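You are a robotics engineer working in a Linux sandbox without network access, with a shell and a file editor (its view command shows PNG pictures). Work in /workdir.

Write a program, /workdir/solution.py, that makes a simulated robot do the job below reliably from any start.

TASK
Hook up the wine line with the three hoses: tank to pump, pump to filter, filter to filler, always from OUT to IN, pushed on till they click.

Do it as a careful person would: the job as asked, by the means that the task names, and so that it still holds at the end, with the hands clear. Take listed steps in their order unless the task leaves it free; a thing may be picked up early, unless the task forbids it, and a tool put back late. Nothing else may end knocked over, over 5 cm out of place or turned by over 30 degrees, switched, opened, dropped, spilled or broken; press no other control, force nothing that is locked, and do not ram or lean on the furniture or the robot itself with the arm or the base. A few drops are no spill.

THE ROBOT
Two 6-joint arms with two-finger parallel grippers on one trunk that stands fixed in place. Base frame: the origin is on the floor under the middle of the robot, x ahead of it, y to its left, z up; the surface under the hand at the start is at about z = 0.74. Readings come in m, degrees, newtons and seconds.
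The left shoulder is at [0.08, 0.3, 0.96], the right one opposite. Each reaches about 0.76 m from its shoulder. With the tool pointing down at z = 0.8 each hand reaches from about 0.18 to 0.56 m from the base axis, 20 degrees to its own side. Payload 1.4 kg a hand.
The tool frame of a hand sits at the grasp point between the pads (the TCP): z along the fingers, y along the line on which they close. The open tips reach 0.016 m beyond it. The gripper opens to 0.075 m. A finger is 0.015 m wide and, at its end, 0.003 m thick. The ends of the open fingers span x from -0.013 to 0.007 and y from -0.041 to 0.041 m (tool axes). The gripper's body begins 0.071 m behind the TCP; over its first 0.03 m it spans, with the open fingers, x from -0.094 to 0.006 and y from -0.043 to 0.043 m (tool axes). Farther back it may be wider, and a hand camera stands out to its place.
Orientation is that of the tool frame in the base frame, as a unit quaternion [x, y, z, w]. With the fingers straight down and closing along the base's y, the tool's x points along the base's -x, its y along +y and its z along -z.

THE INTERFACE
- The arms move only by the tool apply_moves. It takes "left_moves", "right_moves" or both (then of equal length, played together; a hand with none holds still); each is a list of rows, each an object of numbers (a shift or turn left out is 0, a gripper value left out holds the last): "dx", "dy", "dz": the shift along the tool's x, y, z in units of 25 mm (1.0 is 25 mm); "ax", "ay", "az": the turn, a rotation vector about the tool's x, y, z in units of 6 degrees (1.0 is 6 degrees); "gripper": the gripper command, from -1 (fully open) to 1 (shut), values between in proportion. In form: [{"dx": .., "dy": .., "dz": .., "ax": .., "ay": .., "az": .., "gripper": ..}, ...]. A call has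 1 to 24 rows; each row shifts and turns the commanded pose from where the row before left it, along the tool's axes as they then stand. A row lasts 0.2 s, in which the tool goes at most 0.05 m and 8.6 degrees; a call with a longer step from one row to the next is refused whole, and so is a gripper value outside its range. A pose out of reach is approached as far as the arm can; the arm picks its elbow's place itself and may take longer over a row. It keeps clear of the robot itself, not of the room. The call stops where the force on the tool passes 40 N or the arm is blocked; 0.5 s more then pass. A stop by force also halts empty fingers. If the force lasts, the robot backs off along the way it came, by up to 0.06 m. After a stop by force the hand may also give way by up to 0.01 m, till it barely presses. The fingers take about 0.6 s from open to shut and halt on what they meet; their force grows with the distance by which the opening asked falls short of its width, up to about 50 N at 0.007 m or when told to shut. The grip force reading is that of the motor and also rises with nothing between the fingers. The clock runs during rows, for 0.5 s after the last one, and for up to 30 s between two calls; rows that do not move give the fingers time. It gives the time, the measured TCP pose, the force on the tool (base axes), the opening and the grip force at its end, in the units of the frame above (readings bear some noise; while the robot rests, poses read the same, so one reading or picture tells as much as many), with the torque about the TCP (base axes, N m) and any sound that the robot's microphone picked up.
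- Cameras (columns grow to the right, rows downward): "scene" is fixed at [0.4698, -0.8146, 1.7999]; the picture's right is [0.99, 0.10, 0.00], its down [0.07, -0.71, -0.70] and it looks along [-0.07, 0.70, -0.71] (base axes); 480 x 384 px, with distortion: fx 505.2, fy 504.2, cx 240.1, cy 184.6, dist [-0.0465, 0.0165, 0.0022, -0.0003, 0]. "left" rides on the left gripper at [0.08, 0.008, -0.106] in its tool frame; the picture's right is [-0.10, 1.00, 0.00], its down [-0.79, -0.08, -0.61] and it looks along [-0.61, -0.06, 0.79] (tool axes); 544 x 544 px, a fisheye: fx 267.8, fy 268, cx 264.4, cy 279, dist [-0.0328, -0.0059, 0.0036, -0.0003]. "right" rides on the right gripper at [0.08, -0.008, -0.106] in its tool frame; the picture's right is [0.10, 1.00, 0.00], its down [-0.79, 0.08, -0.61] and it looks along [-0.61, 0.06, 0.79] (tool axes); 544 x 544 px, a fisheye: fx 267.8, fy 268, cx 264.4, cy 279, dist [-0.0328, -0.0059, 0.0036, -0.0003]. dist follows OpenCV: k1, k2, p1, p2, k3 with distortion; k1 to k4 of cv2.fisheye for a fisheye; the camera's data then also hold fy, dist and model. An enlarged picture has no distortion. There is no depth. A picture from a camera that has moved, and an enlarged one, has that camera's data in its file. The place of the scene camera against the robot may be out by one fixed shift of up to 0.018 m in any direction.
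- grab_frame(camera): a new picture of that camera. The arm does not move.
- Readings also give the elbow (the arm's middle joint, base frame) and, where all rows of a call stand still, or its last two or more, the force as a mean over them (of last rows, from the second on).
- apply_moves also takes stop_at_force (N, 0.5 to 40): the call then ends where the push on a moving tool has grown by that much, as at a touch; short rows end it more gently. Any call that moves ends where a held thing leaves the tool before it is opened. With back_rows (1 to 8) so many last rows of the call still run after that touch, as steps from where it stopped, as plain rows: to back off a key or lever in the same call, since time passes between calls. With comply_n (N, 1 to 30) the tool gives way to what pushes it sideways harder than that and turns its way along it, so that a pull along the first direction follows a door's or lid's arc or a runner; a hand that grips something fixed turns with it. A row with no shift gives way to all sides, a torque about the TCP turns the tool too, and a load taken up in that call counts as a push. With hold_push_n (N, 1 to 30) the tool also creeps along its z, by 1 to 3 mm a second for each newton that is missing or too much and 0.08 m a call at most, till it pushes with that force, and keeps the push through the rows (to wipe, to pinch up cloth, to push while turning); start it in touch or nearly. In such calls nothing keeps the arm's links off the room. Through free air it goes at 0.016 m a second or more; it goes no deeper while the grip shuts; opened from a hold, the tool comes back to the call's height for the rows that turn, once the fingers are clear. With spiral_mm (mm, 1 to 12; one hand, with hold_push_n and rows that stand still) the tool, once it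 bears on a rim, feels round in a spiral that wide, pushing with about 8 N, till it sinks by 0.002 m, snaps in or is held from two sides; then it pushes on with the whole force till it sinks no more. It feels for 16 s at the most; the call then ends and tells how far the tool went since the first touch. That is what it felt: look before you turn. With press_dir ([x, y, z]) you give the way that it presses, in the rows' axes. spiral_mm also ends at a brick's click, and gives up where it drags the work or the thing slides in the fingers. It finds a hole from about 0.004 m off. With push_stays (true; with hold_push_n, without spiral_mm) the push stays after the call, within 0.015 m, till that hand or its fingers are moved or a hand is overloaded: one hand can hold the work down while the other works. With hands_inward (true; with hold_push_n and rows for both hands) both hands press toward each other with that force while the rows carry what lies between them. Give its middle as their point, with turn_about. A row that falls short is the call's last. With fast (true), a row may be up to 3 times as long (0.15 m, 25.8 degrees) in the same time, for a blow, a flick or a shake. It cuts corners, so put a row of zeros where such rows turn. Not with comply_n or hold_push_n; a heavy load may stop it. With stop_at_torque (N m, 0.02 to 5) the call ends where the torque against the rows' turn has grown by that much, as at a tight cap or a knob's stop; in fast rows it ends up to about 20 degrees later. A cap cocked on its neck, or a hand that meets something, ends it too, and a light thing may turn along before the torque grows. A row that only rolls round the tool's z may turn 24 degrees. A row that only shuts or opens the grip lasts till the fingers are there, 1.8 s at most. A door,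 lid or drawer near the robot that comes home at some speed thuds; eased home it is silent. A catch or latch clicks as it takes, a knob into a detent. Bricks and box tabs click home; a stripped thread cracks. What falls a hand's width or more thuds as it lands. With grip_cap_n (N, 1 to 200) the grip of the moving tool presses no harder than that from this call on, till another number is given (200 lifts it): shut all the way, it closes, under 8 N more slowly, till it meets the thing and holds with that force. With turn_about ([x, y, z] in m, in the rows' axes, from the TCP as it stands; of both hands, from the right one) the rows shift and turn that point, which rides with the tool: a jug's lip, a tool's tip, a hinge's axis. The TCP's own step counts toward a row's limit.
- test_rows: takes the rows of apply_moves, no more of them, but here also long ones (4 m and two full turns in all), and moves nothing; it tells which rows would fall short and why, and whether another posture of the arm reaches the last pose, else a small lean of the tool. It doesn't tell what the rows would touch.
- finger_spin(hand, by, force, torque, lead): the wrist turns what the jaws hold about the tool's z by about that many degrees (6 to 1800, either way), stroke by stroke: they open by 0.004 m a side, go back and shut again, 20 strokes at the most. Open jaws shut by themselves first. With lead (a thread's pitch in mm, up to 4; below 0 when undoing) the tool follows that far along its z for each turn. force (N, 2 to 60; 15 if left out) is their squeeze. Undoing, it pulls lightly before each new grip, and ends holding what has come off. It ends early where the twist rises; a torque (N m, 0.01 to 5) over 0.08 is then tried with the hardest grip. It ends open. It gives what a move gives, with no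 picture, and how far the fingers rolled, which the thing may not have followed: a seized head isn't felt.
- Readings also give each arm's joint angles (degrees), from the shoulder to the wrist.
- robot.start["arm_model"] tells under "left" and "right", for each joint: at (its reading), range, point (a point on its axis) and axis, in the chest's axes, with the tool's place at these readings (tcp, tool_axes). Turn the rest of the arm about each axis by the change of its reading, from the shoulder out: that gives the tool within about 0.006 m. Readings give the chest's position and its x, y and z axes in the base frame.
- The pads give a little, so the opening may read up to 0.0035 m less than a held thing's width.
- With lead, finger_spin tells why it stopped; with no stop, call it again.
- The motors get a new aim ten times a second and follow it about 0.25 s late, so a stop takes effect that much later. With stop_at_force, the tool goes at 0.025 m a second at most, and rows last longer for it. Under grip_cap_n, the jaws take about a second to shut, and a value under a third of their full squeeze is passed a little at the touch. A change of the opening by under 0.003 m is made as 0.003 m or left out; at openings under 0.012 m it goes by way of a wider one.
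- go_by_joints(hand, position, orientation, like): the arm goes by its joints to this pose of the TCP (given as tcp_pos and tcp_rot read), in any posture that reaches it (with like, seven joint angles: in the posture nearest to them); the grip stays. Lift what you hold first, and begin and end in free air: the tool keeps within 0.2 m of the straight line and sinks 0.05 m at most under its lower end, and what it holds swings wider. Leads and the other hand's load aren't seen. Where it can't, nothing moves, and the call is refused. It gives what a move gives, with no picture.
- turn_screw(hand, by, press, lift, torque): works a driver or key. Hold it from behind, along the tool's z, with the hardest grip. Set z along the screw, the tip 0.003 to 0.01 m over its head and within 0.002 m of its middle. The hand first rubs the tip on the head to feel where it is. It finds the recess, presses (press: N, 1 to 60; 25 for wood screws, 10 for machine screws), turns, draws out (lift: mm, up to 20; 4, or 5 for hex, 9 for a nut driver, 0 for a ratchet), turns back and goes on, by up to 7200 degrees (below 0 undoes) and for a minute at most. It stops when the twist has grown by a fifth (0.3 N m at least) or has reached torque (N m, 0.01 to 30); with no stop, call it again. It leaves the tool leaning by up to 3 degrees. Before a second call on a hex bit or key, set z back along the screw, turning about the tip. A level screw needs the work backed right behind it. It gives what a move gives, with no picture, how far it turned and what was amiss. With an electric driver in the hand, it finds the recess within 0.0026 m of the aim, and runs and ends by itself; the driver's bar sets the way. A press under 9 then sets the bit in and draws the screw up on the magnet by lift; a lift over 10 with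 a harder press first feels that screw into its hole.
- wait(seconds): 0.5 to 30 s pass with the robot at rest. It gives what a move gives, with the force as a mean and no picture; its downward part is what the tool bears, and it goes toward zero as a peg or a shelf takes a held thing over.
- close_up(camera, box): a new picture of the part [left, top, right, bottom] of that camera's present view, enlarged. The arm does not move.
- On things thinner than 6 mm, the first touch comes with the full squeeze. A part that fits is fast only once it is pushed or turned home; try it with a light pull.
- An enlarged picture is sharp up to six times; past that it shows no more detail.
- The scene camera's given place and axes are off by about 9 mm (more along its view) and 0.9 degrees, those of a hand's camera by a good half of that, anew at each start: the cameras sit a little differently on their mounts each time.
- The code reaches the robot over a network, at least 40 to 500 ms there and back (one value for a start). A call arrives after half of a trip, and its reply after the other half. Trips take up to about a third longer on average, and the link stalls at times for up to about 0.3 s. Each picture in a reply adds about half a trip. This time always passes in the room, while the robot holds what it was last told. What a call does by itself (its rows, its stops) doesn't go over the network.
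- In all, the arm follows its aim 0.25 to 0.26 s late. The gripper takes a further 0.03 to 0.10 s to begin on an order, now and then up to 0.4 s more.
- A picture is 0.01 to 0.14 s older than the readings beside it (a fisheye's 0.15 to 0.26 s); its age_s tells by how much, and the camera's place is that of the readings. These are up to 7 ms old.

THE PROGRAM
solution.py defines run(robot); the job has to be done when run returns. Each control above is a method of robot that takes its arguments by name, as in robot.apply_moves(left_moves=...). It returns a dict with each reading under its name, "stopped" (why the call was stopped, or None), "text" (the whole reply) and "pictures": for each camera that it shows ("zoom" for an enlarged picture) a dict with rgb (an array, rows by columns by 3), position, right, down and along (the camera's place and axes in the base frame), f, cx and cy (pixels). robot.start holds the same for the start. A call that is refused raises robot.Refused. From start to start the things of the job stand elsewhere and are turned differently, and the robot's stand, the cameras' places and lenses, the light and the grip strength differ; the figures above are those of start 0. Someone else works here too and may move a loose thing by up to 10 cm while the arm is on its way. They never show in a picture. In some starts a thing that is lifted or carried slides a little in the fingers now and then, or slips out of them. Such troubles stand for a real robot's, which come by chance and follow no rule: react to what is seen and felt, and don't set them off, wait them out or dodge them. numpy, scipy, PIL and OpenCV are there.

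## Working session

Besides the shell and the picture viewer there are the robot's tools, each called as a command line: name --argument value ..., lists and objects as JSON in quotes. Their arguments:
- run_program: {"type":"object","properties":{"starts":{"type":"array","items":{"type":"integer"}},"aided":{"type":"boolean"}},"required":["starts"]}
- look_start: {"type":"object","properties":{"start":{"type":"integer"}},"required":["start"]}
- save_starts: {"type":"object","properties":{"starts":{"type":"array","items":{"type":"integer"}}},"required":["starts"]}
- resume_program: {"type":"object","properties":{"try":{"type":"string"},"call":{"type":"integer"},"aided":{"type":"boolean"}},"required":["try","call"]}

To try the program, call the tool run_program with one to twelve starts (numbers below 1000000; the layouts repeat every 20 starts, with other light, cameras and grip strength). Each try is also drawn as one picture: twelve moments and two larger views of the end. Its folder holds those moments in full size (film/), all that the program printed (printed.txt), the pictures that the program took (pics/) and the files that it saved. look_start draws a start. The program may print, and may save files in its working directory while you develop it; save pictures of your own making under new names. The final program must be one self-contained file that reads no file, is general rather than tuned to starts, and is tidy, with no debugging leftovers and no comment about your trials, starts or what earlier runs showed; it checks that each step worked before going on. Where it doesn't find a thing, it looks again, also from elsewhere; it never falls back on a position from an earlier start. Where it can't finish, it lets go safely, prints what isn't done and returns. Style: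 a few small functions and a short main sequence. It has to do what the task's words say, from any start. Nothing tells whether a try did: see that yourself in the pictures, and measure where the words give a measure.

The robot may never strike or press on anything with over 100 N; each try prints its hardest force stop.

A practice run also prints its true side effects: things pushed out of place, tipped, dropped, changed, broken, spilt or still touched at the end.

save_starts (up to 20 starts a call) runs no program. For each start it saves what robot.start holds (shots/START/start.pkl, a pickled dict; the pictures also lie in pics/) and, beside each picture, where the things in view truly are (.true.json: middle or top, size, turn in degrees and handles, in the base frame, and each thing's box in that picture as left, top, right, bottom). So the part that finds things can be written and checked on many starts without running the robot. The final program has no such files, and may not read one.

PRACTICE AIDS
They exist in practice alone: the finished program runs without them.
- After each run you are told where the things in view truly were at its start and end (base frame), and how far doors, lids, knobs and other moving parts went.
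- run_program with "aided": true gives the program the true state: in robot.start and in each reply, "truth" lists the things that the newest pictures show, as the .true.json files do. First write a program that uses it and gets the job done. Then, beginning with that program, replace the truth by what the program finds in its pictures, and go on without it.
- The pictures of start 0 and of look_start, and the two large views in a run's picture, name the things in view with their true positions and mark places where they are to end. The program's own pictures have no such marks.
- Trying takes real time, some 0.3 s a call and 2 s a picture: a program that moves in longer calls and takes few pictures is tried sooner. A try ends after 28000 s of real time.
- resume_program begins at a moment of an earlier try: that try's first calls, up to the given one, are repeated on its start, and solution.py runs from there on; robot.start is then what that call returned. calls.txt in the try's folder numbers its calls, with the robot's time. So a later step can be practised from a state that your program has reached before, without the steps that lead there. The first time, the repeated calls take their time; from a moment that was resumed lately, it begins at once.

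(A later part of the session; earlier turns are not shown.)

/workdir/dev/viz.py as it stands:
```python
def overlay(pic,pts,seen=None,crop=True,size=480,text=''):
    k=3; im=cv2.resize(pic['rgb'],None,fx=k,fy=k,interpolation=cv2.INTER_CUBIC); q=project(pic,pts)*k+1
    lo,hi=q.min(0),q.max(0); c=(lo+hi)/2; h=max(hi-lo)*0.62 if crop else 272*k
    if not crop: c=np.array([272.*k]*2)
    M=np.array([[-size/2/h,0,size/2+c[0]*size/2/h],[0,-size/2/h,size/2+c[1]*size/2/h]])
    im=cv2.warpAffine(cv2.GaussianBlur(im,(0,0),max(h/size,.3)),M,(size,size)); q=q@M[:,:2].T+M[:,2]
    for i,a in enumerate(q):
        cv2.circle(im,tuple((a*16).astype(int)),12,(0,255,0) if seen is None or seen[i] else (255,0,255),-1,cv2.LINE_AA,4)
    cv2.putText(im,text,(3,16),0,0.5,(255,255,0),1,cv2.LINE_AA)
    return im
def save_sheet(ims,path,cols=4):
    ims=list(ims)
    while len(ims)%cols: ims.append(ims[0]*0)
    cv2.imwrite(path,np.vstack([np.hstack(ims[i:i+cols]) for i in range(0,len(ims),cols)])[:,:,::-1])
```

```bash
cd /workdir; ls; ls dev; wc -l solution.py dev/p*.py; cat dev/mk.sh
```

```text
dev
pics
runs
shots
solution.py
start0
view
ba.pkl
ba.py
ba2.pkl
ba2.py
base.py
cfit.py
data.py
debug.py
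exp1.py
exp2.py
exp3.py
exp4.py
exp5.py
exp6.py
exp7.py
exp8.py
faces.npy
faces.pkl
font.py
geo.py
kin.py
lg.sh
mk.sh
mkexp.py
old_p3_v1.py
old_p3_v2.py
p1_head.py
p1b_tips.py
p1c_map.py
p2_hand.py
p3_job.py
rect.py
resume_head.py
sheet.py
t1.py
t10.py
t11.py
t12.py
t13.py
t2.py
t3.py
t4.py
t5.py
t6.py
t7.py
t8.py
t9.py
viz.py
  1088 solution.py
   353 dev/p1_head.py
    30 dev/p1b_tips.py
   105 dev/p1c_map.py
   109 dev/p2_hand.py
   407 dev/p3_job.py
  2092 total
#!/bin/bash
cd /workdir/dev
if [ "$1" = final ]; then cat p1_head.py p1b_tips.py p1c_map.py p2_hand.py p3_job.py > ../solution.py
else cat p1_head.py p1b_tips.py p1c_map.py p2_hand.py p3_job.py viz.py debug.py > ../solution.py; fi
python3 -c "exec(open('/workdir/solution.py').read())"
```

```bash
cd /workdir; cat dev/p1_head.py
```

```text
"""Hook up the wine line: tank to pump, pump to filter, filter to filler, from OUT to IN.

The wrists truly stand some degrees off their readings, so every fine move is steered by what the
hand's own camera sees: its fingertips, the coupling, and the lettering on the machine.
A pose is a pair (origin, rotation matrix) in the base frame; x of a port or a coupling is the way
in which the coupling is pushed on.
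"""
from functools import lru_cache
from itertools import permutations, product

import cv2
import numpy as np
from scipy import ndimage
from scipy.spatial.transform import Rotation

MM = 0.001
TABLE = 0.74
X, Y, Z = np.eye(3)
LINE = [("TANK", "PUMP"), ("PUMP", "FILTER"), ("FILTER", "FILLER")]

# The machines' fronts, in mm: origin on the face at the ports' height, y to the left, z up.
PORT_WORDS = {"TANK": ("OUT",), "PUMP": ("IN", "OUT"), "FILTER": ("IN", "OUT"), "FILLER": ("IN",)}
PORT_PITCH, PORT_HEIGHT, NUT_RADIUS, NUT_DEPTH, NIPPLE_DEPTH = 66, 50, 11, 5.5, 20
WORDS = {  # base line, letter height, where each letter begins
    "TANK": (36.5, 12.0, (-23.5, -13.95, -0.7, 11.8)),
    "PUMP": (36.5, 11.85, (-23.75, -12.55, -0.1, 14.1)),
    "FILTER": (36.45, 11.95, (-28.55, -18.05, -13.2, -5.0, 6.45, 17.8)),
    "FILLER": (36.6, 11.6, (-28.55, -18.2, -13.55, -3.4, 6.95, 18.15)),
    "OUT": (19.4, 8.95, (-13.4, -3.1, 5.6)),
    "IN": (19.45, 8.85, (-5.9, -2.2)),
}
LETTERS = {  # outline|hole, in hundredths of the letter height
    "A": "77,0 68,26 30,26 21,0 0,0 36,100 61,100 98,0|49,84 34,41 63,41",
    "E": "0,0 0,100 79,100 79,84 21,84 21,59 74,59 74,43 21,43 21,16 82,16 82,0",
    "F": "21,84 21,53 72,53 72,37 21,37 21,0 0,0 0,100 74,100 74,84",
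    "I": "0,0 0,100 21,100 21,0",
    "K": "69,0 33,46 21,36 21,0 0,0 0,100 21,100 21,55 66,100 90,100 48,58 94,0",
    "L": "0,0 0,100 21,100 21,16 75,16 75,0",
    "M": "83,0 83,79 58,0 43,0 18,79 19,0 0,0 0,100 28,100 51,27 74,100 102,100 102,0",
    "N": "61,0 18,75 19,0 0,0 0,100 24,100 67,24 67,100 85,100 85,0",
    "O": "102,50 96,23 78,4 51,-2 24,4 6,23 0,50 6,78 24,96 51,102 78,96 96,78"
         "|81,50 73,76 51,86 29,76 21,50 29,24 51,15 73,24",
    "P": "83,68 78,51 65,39 46,35 21,35 21,0 0,0 0,100 47,100 67,96 79,84"
         "|61,68 58,79 45,84 21,84 21,51 45,51 57,56",
    "R": "69,0 45,38 21,38 21,0 0,0 0,100 52,100 73,96 85,84 88,70 82,52 65,42 92,0"
         "|66,69 63,79 50,84 21,84 21,54 50,54 63,59",
    "T": "53,84 53,0 32,0 32,84 0,84 0,100 86,100 86,84",
    "U": "43,-2 20,2 5,16 0,37 0,100 21,100 21,38 27,21 43,15 60,21 66,38 66,100 87,100 87,38 82,16 66,2",
}

# A coupling: (distance behind its mouth, radius) of the rim, the shoulder and the rear face.
PROFILE = np.array([(0, 8.9), (30, 8.9), (38, 4.9)]) * MM
LENGTH, HOSE_RADIUS = 38 * MM, 3.5 * MM

# The hand: midway between the fingertips' corners that face the camera, in the tool frame.
FINGERTIP = np.array([5.5, 0, 15.6]) * MM


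class Trouble(Exception):
    """A step did not work out."""


# ---------------------------------------------------------------- geometry

def unit(v):
    return v / (np.linalg.norm(v, axis=-1, keepdims=True) + 1e-12)


def spaced(limit, step):
    """Values a step apart, round zero, that reach about to the limit on both sides."""
    count = round(limit / step)
    return np.arange(-count, count + 1) * step


def turn(degrees):
    return Rotation.from_rotvec(degrees, degrees=True).as_matrix()


def degrees_of(rot):
    return Rotation.from_matrix(rot).as_rotvec(degrees=True)


def heading(v):
    return np.degrees(np.arctan2(v[1], v[0]))


def tool_rot(tilt, yaw=0.0):
    """Fingers down, tilted forward and then turned about the vertical."""
    return turn(yaw * Z) @ turn((180 - tilt) * Y)


def place(pose, points):
    return pose[0] + points @ pose[1].T


def within(pose, points):
    return (points - pose[0]) @ pose[1]


def attached(pose, relative):
    return place(pose, relative[0]), pose[1] @ relative[1]


def seen_from(pose, other):
    return within(pose, other[0]), pose[1].T @ other[1]


def camera_pose(pic):
    return np.asarray(pic["position"]), np.array([pic["right"], pic["down"], pic["along"]]).T


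def project(pic, points):
    c = within(camera_pose(pic), points)
    if pic.get("model") == "fisheye":
        angle = np.arctan2(np.hypot(c[..., 0], c[..., 1]), c[..., 2])[..., None]
        flat = unit(c[..., :2]) * angle * np.polyval([*pic["dist"][::-1], 1], angle ** 2)
    else:
        flat = c[..., :2] / np.maximum(c[..., 2:], 1e-3)
    return flat * [pic["f"], pic.get("fy", pic["f"])] + [pic["cx"], pic["cy"]]


def ray(pic, pixel):
    """The direction in which a pixel of an enlarged picture looks."""
    return unit(camera_pose(pic)[1] @ [pixel[0] - pic["cx"], pixel[1] - pic["cy"], pic["f"]])


def sample(image, pixels):
    pixels = pixels.astype(np.float32)
    return cv2.remap(image, pixels[..., 0], pixels[..., 1], cv2.INTER_LINEAR, borderMode=cv2.BORDER_REPLICATE)


def smooth(image, sigma):
    return cv2.GaussianBlur(image.astype(np.float32), (0, 0), sigma)


# ---------------------------------------------------------------- fitting edges

def nearest_edges(pic, image, points, across, sign, reach):
    """For each model point: the strongest edge across it, that direction, and the edge's strength.

    sign is 1 where the picture must get brighter across the edge, -1 darker, 0 for any change of colour.
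    """
    at = project(pic, points)
    normal = unit(project(pic, points + across * 1e-4) - at)
    steps = np.arange(-reach - 1, reach + 1.01, 0.25)
    line = at[:, None] + normal[:, None] * steps[:, None]
    sideways = (normal[:, ::-1] * [1, -1])[:, None]
    colours = sum(sample(image, line + k * sideways) for k in (-1.5, 0, 1.5)) / 3
    slope = ndimage.gaussian_filter1d(colours, 2, axis=1, order=1) * 4
    answer = np.where(sign[:, None] == 0, np.linalg.norm(slope, axis=2) / 1.7, sign[:, None] * slope.mean(2))
    best = (answer * np.exp(-0.25 * (steps / reach) ** 2)).argmax(1)
    strength = answer[np.arange(len(at)), best] * (np.abs(steps[best]) < reach + 0.6)
    strength *= ((at > 3) & (at < np.array(image.shape[1::-1]) - 4)).all(1)
    return at + normal * steps[best, None], normal, strength


def fit_edges(pic, model, pose, spread, reaches, faint):
    """Move a pose till the model's edges lie on the picture's; also tell which of its points do.

    spread: how far the pose may be off, in mm and degrees along its own axes. reaches: in mm.
    """
    image = smooth(pic["rgb"], 0.8)
    scale = pic["f"] * MM / np.linalg.norm(pose[0] - pic["position"])
    shift = np.zeros(6)

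    def moved(v):
        return place(pose, v[:3] * MM), pose[1] @ turn(v[3:])

    for reach in reaches:
        now = moved(shift)
        points, across, sign = model(now)
        edge, normal, strength = nearest_edges(pic, image, place(now, points), across @ now[1].T, sign,
                                               max(reach * scale, 1.5))
        trust = np.clip(strength / faint - 0.5, 0, 1)
        slack = max(reach * scale / 4, 0.4)

        def gaps(v):
            return ((project(pic, place(moved(v), points)) - edge) * normal).sum(1) / slack

        for _ in range(5):
            gap = gaps(shift)
            slopes = np.array([gaps(shift + d) - gap for d in np.eye(6) * 0.01]).T / 0.01
            weighted = slopes.T * trust / (1 + gap ** 2) ** 1.5 / 4
            stiff = 1 / np.square(spread)
            shift = shift - np.linalg.solve(weighted @ slopes + np.diag(stiff), weighted @ gap + stiff * shift)
    return moved(shift), (np.abs(gaps(shift)) < 2) & (trust > 0.3)


# ---------------------------------------------------------------- the machines' fronts

def polygon_edges(corners, sign, depth=0.0):
    """Points along a polygon of (y, z) in mm, the outward direction at each, and their sign."""
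    outward = np.sign(cv2.contourArea(corners.astype(np.float32), True))
    rows = []
    for a, b in zip(corners, np.roll(corners, -1, 0)):
        count = int(np.linalg.norm(b - a) / 1.0)
        dy, dz = unit(b - a) * outward
        rows += [[-depth, *(a + (b - a) * (i + 1) / (count + 1)), 0, dz, -dy, sign] for i in range(count)]
    return rows


def word_edges(word, middle, sign):
    base, height, begins = WORDS[word]
    rows = []
    for letter, begin in zip(word, begins):
        for i, text in enumerate(LETTERS[letter].split("|")):
            corners = np.array([c.split(",") for c in text.split()], float) * height / 100
            rows += polygon_edges(corners * [-1, 1] + [middle - begin, base], -sign if i else sign)
    return rows


def port_offsets(words):
    return dict(zip(words, (len(words) / 2 - 0.5 - np.arange(len(words))) * PORT_PITCH))


@lru_cache(None)
def front_edges(name, words):
    """The edges of a machine's lettering, labels and nuts; words are its ports from left to right."""
    box = np.array([(-1, -1), (1, -1), (1, 1), (-1, 1)])
    angles = np.radians(np.arange(0, 360, 60))
    rows = word_edges(name, 0, 1) + polygon_edges(box * [35, 8.5] + [0, 42.35], -1)
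    for word, y in port_offsets(words).items():
        rows += word_edges(word, y, -1) + polygon_edges(box * [17, 6.5] + [y, 23.85], 1)
        rows += polygon_edges(np.c_[np.sin(angles), np.cos(angles)] * NUT_RADIUS + [y, 0], 0, NUT_DEPTH)
    rows = np.array(rows)
    return rows[:, :3] * MM, rows[:, 3:6], rows[:, 6]


@lru_cache(None)
def front_stencil(name, words, grain):
    """The directions of a front's flat edges as a picture whose first pixel lies at y = 52, z = 52 mm."""
    points, across, sign = front_edges(name, words)
    flat = sign != 0
    cells = np.round((52 * MM - points[flat, 1:]) / grain).astype(int)
    stencil = np.zeros((int(37 * MM / grain), int(105 * MM / grain), 2), np.float32)
    np.add.at(stencil, (cells[:, 1], cells[:, 0]), -across[flat, 1:] * sign[flat, None] / flat.sum())
    return stencil


def match_fronts(pic, fronts, pose, depths, rolls, half_width, half_height, grain):
    """Slide the fronts over the picture, round a guessed pose; give each one's best score and pose."""
    eye = np.asarray(pic["position"])
    grey = smooth(pic["rgb"], 0.7).mean(2)
    ys = np.arange(half_width + 53 * MM, -half_width - 54 * MM, -grain)
    zs = np.arange(half_height + 53 * MM, -half_height + 14 * MM, -grain)
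    grid = np.stack([np.zeros((len(zs), len(ys))), *np.meshgrid(ys, zs)], -1)
    best = {front: (-1, None) for front in fronts}
    for roll in rolls:
        rot = pose[1] @ turn(roll * X)
        for depth in depths:
            plane = pose[0] + (pose[0] - eye) * depth / within((eye, rot), pose[0])[0], rot
            flat = np.log(smooth(sample(grey, project(pic, place(plane, grid))), 0.7) + 15)
            slope = np.stack(np.gradient(flat)[::-1], -1)
            slope /= np.sqrt((slope ** 2).sum(2, keepdims=True) + 0.06 ** 2)
            for front in fronts:
                _, score, _, (i, j) = cv2.minMaxLoc(cv2.matchTemplate(slope, front_stencil(*front, grain), cv2.TM_CCORR))
                if score > best[front][0]:
                    best[front] = score, (place(plane, grid[j, i] - [0, 52 * MM, 52 * MM]), rot)
    return best


def fit_front(pic, front, pose, off, off_degrees):
    """The exact pose of a front that lies within `off` of a guess, and how many of its edge points show."""
    _, pose = match_fronts(pic, [front], pose, spaced(off, 4 * MM), spaced(off_degrees, 1.5), off, off, 0.6 * MM)[front]
    pose, seen = fit_edges(pic, lambda _: front_edges(*front), pose, [5, 5, 5, 3, off_degrees, off_degrees],
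                           (1.6, 1.2, 0.8, 0.5, 0.4), 3)
    return pose, seen.sum()


# ---------------------------------------------------------------- couplings

def blueness(rgb):
    red, _, blue = smooth(rgb, 1.0).transpose(2, 0, 1)
    return (blue - red) / (blue + red + 25)


def ring(behind, radius, count=48):
    angles = np.linspace(0, 2 * np.pi, count, endpoint=False)
    return np.c_[np.full(count, -behind), radius * np.sin(angles), radius * np.cos(angles)]


SHELL = np.concatenate([ring(*r) for r in PROFILE])


def coupling_edges(pic, pose):
    """A coupling's outline as the camera sees it from behind, with the rings where the hose enters.

    Across each edge points away from the blue.
    """
    eye = within(pose, np.asarray(pic["position"]))
    hull = SHELL[cv2.convexHull(project(pic, place(pose, SHELL)).astype(np.float32), returnPoints=False)[:, 0]]
    hull = np.vstack([hull, hull[:1]])
    way = np.r_[0, np.cumsum(np.linalg.norm(np.diff(project(pic, place(pose, hull)), axis=0), axis=1))]
    outline = np.array([np.interp(np.linspace(0, way[-1], 140, endpoint=False), way, c) for c in hull.T]).T
    points, along = [outline], [np.roll(outline, -1, 0) - np.roll(outline, 1, 0)]
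    for radius in (PROFILE[2, 1], HOSE_RADIUS):
        circle = ring(LENGTH, radius)
        circle = circle[circle[:, 1:] @ unit(eye[1:]) > -0.1 * radius]
        points.append(circle)
        along.append(np.cross(circle, X))
    points, along = np.vstack(points), np.vstack(along)
    return points, unit(np.cross(along, points - eye)), np.zeros(len(points))


def edge_features(rgb):
    """Per pixel: the direction of any edge, as a doubled angle, and the direction in which blue ends."""
    down, right = np.gradient(np.sqrt(smooth(rgb, 0.8) + 10), axis=(0, 1))
    doubled = np.stack([(right ** 2 - down ** 2).sum(2), 2 * (right * down).sum(2)], -1)
    doubled /= (right ** 2 + down ** 2).sum(2, keepdims=True) + 0.15 ** 2
    fading = -np.stack(np.gradient(blueness(rgb))[::-1], -1)
    return np.dstack([doubled, fading / np.sqrt((fading ** 2).sum(2, keepdims=True) + 0.03 ** 2)]).astype(np.float32)


def match_coupling(pic, pose, off, off_yaw, off_pitch):
    """Slide a coupling's outline over the picture, round a guess; give the best pose for each pitch, best first."""
    eye, middle = np.asarray(pic["position"]), place(pose, -0.03 * X)
    distance = np.linalg.norm(middle - eye)
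    shrink = min(1, 20 * distance / (pic["f"] * PROFILE[0, 1]))
    room = int(26 * off / PROFILE[0, 1])
    features = edge_features(cv2.resize(pic["rgb"], None, fx=shrink, fy=shrink, interpolation=cv2.INTER_AREA))
    features = np.pad(features, ((200, 200), (200, 200), (0, 0)))
    best = {}
    for scale, pitch, yaw in product(spaced(off / distance, 0.05), spaced(off_pitch, 2), spaced(off_yaw, 2.5)):
        rot = pose[1] @ turn(yaw * Z) @ turn(pitch * Y)
        trial = eye + (middle - eye) * (1 + scale) + rot @ (0.03 * X), rot
        points, across, _ = coupling_edges(pic, trial)
        at = project(pic, place(trial, points))
        u, v = unit(project(pic, place(trial, points + across * 1e-4)) - at).T
        cells = np.round((at + 0.5) * shrink + 199.5).astype(int)
        low, high = cells.min(0), cells.max(0) + 1
        if (low < room).any() or (high + room > features.shape[1::-1]).any():
            continue
        stencil = np.zeros((*(high - low)[::-1], 4), np.float32)
        np.add.at(stencil, tuple((cells - low).T[::-1]), np.c_[u * u - v * v, 2 * u * v, u / 2, v / 2])
        window = features[low[1] - room:high[1] + room, low[0] - room:high[0] + room]
        _, score, _, found = cv2.minMaxLoc(cv2.matchTemplate(window, stencil, cv2.TM_CCORR))
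        if score > best.get(pitch, (0,))[0]:
            pixel = project(pic, middle) + (np.array(found) - room) / shrink
            best[pitch] = score, (eye + ray(pic, pixel) * distance * (1 + scale) + rot @ (0.03 * X), rot)
    return [match for _, match in sorted(best.values(), key=lambda match: -match[0])] or [pose]


def fit_coupling(pic, pose, off, off_yaw, off_pitch):
    """The exact pose of a coupling that lies within `off` of a guess, and the share of its edges that show."""
    while off > 0.009:
        pose, off, off_yaw = match_coupling(pic, pose, off, off_yaw, 0)[0], 0.55 * off, 0.7 * off_yaw
    fits = [fit_edges(pic, lambda p: coupling_edges(pic, p), guess, [5, 5, 5, 0.01, 2, min(off_yaw, 2)],
                      (0.9, 0.7, 0.5, 0.5), 2)
            for guess in [pose] + match_coupling(pic, pose, off, off_yaw, off_pitch)[:3]]
    pose, seen = max(fits, key=lambda fit: fit[1].mean())
    body = np.vstack([ring(behind, 0.006) for behind in (0.01, 0.02, 0.033)])
    blue = sample(blueness(pic["rgb"]), project(pic, place(pose, body))[None]) > 0.15
    return pose, seen.mean() * (blue.mean() > 0.33)
```

```bash
cd /workdir; cat dev/p1b_tips.py dev/p1c_map.py dev/p2_hand.py
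```

```text
# ---------------------------------------------------------------- the fingertips

def fingertip_ray(pic, guess, onward):
    """The direction in which the camera sees the end of the dark finger near a guessed point."""
    at = project(pic, guess)
    onward = unit(project(pic, guess + onward * MM) - at)
    scale = pic["f"] * MM / np.linalg.norm(guess - pic["position"])
    rgb = smooth(pic["rgb"], 1.0)
    bright = 3 * rgb.max(2) - 2 * rgb.min(2)
    pixels = np.dstack(np.indices(bright.shape)[::-1])
    window = np.linalg.norm(pixels - at, axis=2) < 22 * scale
    level = np.percentile(bright[window], [5, 70]) @ [0.75, 0.25]
    parts, count = ndimage.label(ndimage.binary_opening(window & (bright < level), np.ones((4, 4))))
    if not count:
        raise Trouble("a fingertip does not show")
    finger = pixels[parts == np.bincount(parts.ravel())[1:].argmax() + 1]
    ahead = finger @ onward
    end = finger[ahead > ahead.max() - scale].mean(0)
    return ray(pic, end + onward * (ahead.max() - end @ onward))


def fingertips_middle(pic, tool, width):
    """Midway between the fingertips' corners that face the camera, in the tool's axes as the camera has them."""
    apart = (width + 3 * MM) * Y
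    rays = [fingertip_ray(pic, place(tool, FINGERTIP + side * apart / 2), tool[1] @ [0.7, 0, 0.7]) @ tool[1]
            for side in (-1, 1)]
    lengths = np.linalg.lstsq(np.c_[-rays[0], rays[1]], apart, rcond=None)[0]
    return within(tool, np.asarray(pic["position"])) + lengths @ rays / 2


# ---------------------------------------------------------------- the table from above

MAP_CORNER, MAP_SIZE, MAP_LEVEL = np.array([0.05, -0.62]), (700, 1240), TABLE + 7 * MM
HOSE_LENGTH, STRIDE = 0.415, 8 * MM


def on_map(layer, points):
    """A map layer's values at points (x, y)."""
    cells = (points[..., :2] - MAP_CORNER) / MM
    return ndimage.map_coordinates(layer, np.moveaxis(cells, -1, 0), order=1)


def directions(degrees):
    return np.stack([np.cos(np.radians(degrees)), np.sin(np.radians(degrees))], -1)


def table_map(pics):
    """Two layers of 1 mm cells, from 0 to 1: where something is blue, and where it is white and thin."""
    grid = np.dstack([*(np.indices(MAP_SIZE) * MM + MAP_CORNER[:, None, None]), np.full(MAP_SIZE, MAP_LEVEL)])
    rgb, inside = np.full((*MAP_SIZE, 3), 128, np.uint8), np.zeros(MAP_SIZE)
    for pic in pics:
        pixels = project(pic, grid)
        margin = np.minimum(pixels, len(pic["rgb"]) - 1 - pixels).min(2)
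        rgb[margin > inside] = sample(pic["rgb"], pixels)[margin > inside]
        inside = np.maximum(inside, margin)
    blue = np.clip(blueness(rgb) / 0.2, 0, 1)
    white = np.log(smooth(rgb, 0.8).min(2) + 25)
    white = cv2.morphologyEx(white, cv2.MORPH_TOPHAT, cv2.getStructuringElement(cv2.MORPH_ELLIPSE, (21, 21)))
    return blue, smooth(np.clip(white / 0.4 - 0.2, 0, 1) * (1 - blue), 1.2)


def find_couplings(blue, white):
    """The middles (x, y) and the headings of the blue sleeves with a hose behind them."""
    def patch(along, across):
        return np.array(list(product(along, across))) * MM

    body, tail = patch(range(-16, 17, 4), (-5, 0, 5)), patch(range(-44, -23, 4), (0,))
    around = np.vstack([patch(range(-16, 17, 8), (-14, 14)), patch((-25, 25), (-5, 5))])
    middles = np.argwhere(smooth(blue, 4)[::2, ::2] > 0.45) * 2 * MM + MAP_CORNER
    headings = np.arange(-180, 180, 4)

    def cover(layer, points, degrees):
        return on_map(layer, middles[:, None] + points @ turn(degrees * Z)[:2, :2].T).mean(1)

    scores = np.array([cover(blue, body, h) - cover(blue, around, h) + 0.4 * cover(white, tail, h) for h in headings])
    found = []
    while scores.size and scores.max() > 0.65:
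        i, j = np.unravel_index(scores.argmax(), scores.shape)
        found.append((middles[j], headings[i]))
        along, across = np.abs((middles - middles[j]) @ turn(headings[i] * Z)[:2, :2]).T
        scores[:, (along < 30 * MM) & (across < 17 * MM)] = 0
    return found


def follow_hose(white, start, degrees):
    """Yield, stride by stride, the smoothest white tracks from a point on: their points, headings and costs."""
    tracks, headings, costs = np.tile(start, (3, 1, 1)), degrees + np.array([-10.0, 0, 10]), np.zeros(3)
    bends = spaced(30, 5)
    while True:
        turned = headings[:, None] + bends
        strides = directions(turned) * STRIDE
        seen = sum(on_map(white, tracks[:, -1:] + part * strides) for part in (0.33, 0.67, 1)) / 3
        totals = (costs[:, None] + 1.5 * (1 - seen) + (bends / 18) ** 2).ravel()
        ends, turned = (tracks[:, -1:] + strides).reshape(-1, 2), turned.ravel()
        order = totals.argsort()
        _, first = np.unique(np.c_[ends / (2.5 * MM), turned / 10].round()[order], axis=0, return_index=True)
        keep = order[np.sort(first)[:700]]
        tracks = np.concatenate([tracks[keep // len(bends)], ends[keep, None]], axis=1)
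        headings, costs = turned[keep], totals[keep]
        yield tracks, headings, costs


def hoses_from(white, coupling, others, lengths):
    """For each of the other couplings: the cost and the points of the best hose that would join it to this one."""
    def rear(middle, degrees):
        return middle - directions(degrees) * LENGTH / 2

    best = [(np.inf, None)] * len(others)
    for count, (tracks, headings, costs) in zip(range(1, int(1.25 * HOSE_LENGTH / STRIDE)),
                                                follow_hose(white, rear(*coupling), coupling[1] + 180)):
        for i, other in enumerate(others):
            along, across = ((rear(*other) - tracks[:, -1]) @ turn(other[1] * Z)[:2, :2]).T
            askew = (headings - other[1] + 180) % 360 - 180
            totals = (costs + (along / STRIDE) ** 2 + (across / (3 * MM)) ** 2 + (askew / 20) ** 2
                      + ((count * STRIDE + along - lengths[i]) / (18 * MM)) ** 2)
            if totals.min() < best[i][0]:
                best[i] = totals.min(), tracks[totals.argmin()]
    return best


def pair_up(costs, ends):
    """The cheapest way to join the ends in pairs: its cost, and each end's mate. An end may stay single."""
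    if not ends:
        return 0, {}
    first, rest = ends[0], ends[1:]
    cost, mates = pair_up(costs, rest)
    best = cost + 30, mates
    for other in rest:
        if costs[first, other] < 60:
            cost, mates = pair_up(costs, tuple(end for end in rest if end != other))
            if cost + costs[first, other] < best[0]:
                best = cost + costs[first, other], {first: other, other: first, **mates}
    return best


# ---------------------------------------------------------------- the hands

STILL = {"dx": 0.0}
STIFFNESS = np.array([200, 400, 1, 400, 15, 11, 6])  # of the joints, roughly, in N m per radian


def rows_between(start, end, step):
    shift, spin = end[0] - start[0], degrees_of(start[1].T @ end[1])
    count = min(int(max(np.linalg.norm(shift) / step, np.linalg.norm(spin) / 7)) + 1, 21)
    return [dict(zip(("dx", "dy", "dz", "ax", "ay", "az"),
                     [*(shift @ start[1] @ turn(spin * i / count) / count / 0.025).tolist(),
                      *(spin / count / 6).tolist()])) for i in range(count)]


class Hand:
    def __init__(self, robot, side):
        self.robot, self.side, self.sign = robot, side, 1 if side == "left" else -1
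        self.model, self.clicked = robot.start["arm_model"][side], False
        self.note(robot.start)
        self.lens = robot.start["pictures"][side]
        eye, axes = camera_pose(self.lens)
        self.mount = within(self.pose, eye), self.pose[1].T @ axes

    def note(self, reply):
        self.pose = np.array(reply[self.side + "_tcp_pos"]), Rotation.from_quat(reply[self.side + "_tcp_rot"]).as_matrix()
        self.width, self.angles = reply[self.side + "_grip_width"], np.array(reply[self.side + "_joint angles"])
        self.force = np.array(reply.get(self.side + "_mean force", reply[self.side + "_ft_force"]))
        self.listen(reply)

    def listen(self, reply):
        self.clicked |= "snap" in str(reply.get("heard"))

    def play(self, rows, **options):
        try:
            reply = self.robot.apply_moves(**{self.side + "_moves": rows}, **options)
        except self.robot.Refused as refusal:
            raise Trouble(f"a move of the {self.side} hand was refused: {refusal}")
        self.note(reply)
        return reply

    def nudge(self, by, step):
        """Shift the hand's aim; the move may be stopped."""
        self.play(rows_between(self.pose, (self.pose[0] + by, self.pose[1]), step) + [STILL] * 2)

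    def feel(self, pose):
        """Go slowly toward a pose; tell whether something was touched on the way."""
        return bool(self.play(rows_between(self.pose, pose, 0.002) + [STILL] * 2, stop_at_force=9)["stopped"])

    def move(self, pose, step=0.035):
        """Go through free air to a pose."""
        stopped = self.play(rows_between(self.pose, pose, step) + [STILL] * 2)["stopped"]
        if stopped:
            raise Trouble(f"the {self.side} hand was stopped: {stopped}")

    def shift(self, by, step=0.02):
        self.move((self.pose[0] + by, self.pose[1]), step)

    def arm_at(self, angles):
        """The tool's pose at these joint angles, and each joint's axis and a point on it, from the chest."""
        origin, rot, joints = np.zeros(3), np.eye(3), []
        for angle, at, point, axis in zip(angles, self.model["at"], self.model["point"], self.model["axis"]):
            axis, pivot = rot @ axis, origin + rot @ point
            joints.append((axis, pivot))
            spin = turn(axis * (angle - at))
            origin, rot = pivot + spin @ (origin - pivot), spin @ rot
        return (origin + rot @ self.model["tcp"], rot @ np.transpose(self.model["tool_axes"])), joints

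    def press(self, aim, point, force, spin):
        """Change the soft joints' aim so as to push harder at a point and to turn about it; give the new aim."""
        (tcp, _), joints = self.arm_at(self.angles)
        levers = np.array([[*np.cross(axis, tcp + point - self.pose[0] - pivot), *axis] for axis, pivot in joints])
        new = aim + np.degrees(levers[:, :3] @ force / STIFFNESS) + np.linalg.pinv(levers.T, 0.01) @ [0, 0, 0, *spin]
        stopped = self.play(rows_between(self.arm_at(aim)[0], self.arm_at(new)[0], 0.006) + [STILL] * 3)["stopped"]
        return self.angles if stopped else new

    def open(self, width):
        self.play([{"gripper": 1 - 2 * width / 0.075}, STILL])

    def look(self, point, radius):
        """An enlarged picture of what lies within a radius of a point."""
        eye, axes = place(self.pose, self.mount[0]), self.pose[1] @ self.mount[1]
        lens = dict(self.lens, position=eye, right=axes[:, 0], down=axes[:, 1], along=axes[:, 2])
        half = np.clip(lens["f"] * np.arctan2(radius, np.linalg.norm(point - eye)), 30, 250)
        middle = np.clip(project(lens, point), half, len(lens["rgb"]) - half)
        box = [int(v) for v in (*(middle - half), *(middle + half))]
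        reply = self.robot.close_up(camera=self.side, box=box)
        self.listen(reply)
        return dict(reply["pictures"]["zoom"], position=eye)

    def find_own_fingertips(self):
        """Correct the camera's place on the hand, once two pictures agree on where the fingertips are."""
        found = []
        for y, width in ((0.25, 0.075), (0.25, 0.036), (0.30, 0.055), (0.35, 0.045), (0.20, 0.065), (0.28, 0.04)):
            self.move((np.array([0.32, self.sign * y, TABLE + 0.12]), tool_rot(0)))
            self.open(width)
            tip = fingertips_middle(self.look(place(self.pose, FINGERTIP), width / 2 + 0.024), self.pose, self.width)
            for other in found:
                if np.linalg.norm(tip - other) < 1.5 * MM and np.linalg.norm(tip - FINGERTIP) < 25 * MM:
                    self.mount = self.mount[0] + FINGERTIP - (tip + other) / 2, self.mount[1]
                    return
            found.append(tip)
        raise Trouble(f"the {self.side} camera does not show its fingertips")

    def park(self):
        parked = np.array([0.33, self.sign * 0.42, TABLE + 0.22]), tool_rot(30)
        if np.linalg.norm(self.pose[0] - parked[0]) > 0.02:
            self.move(parked)
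```

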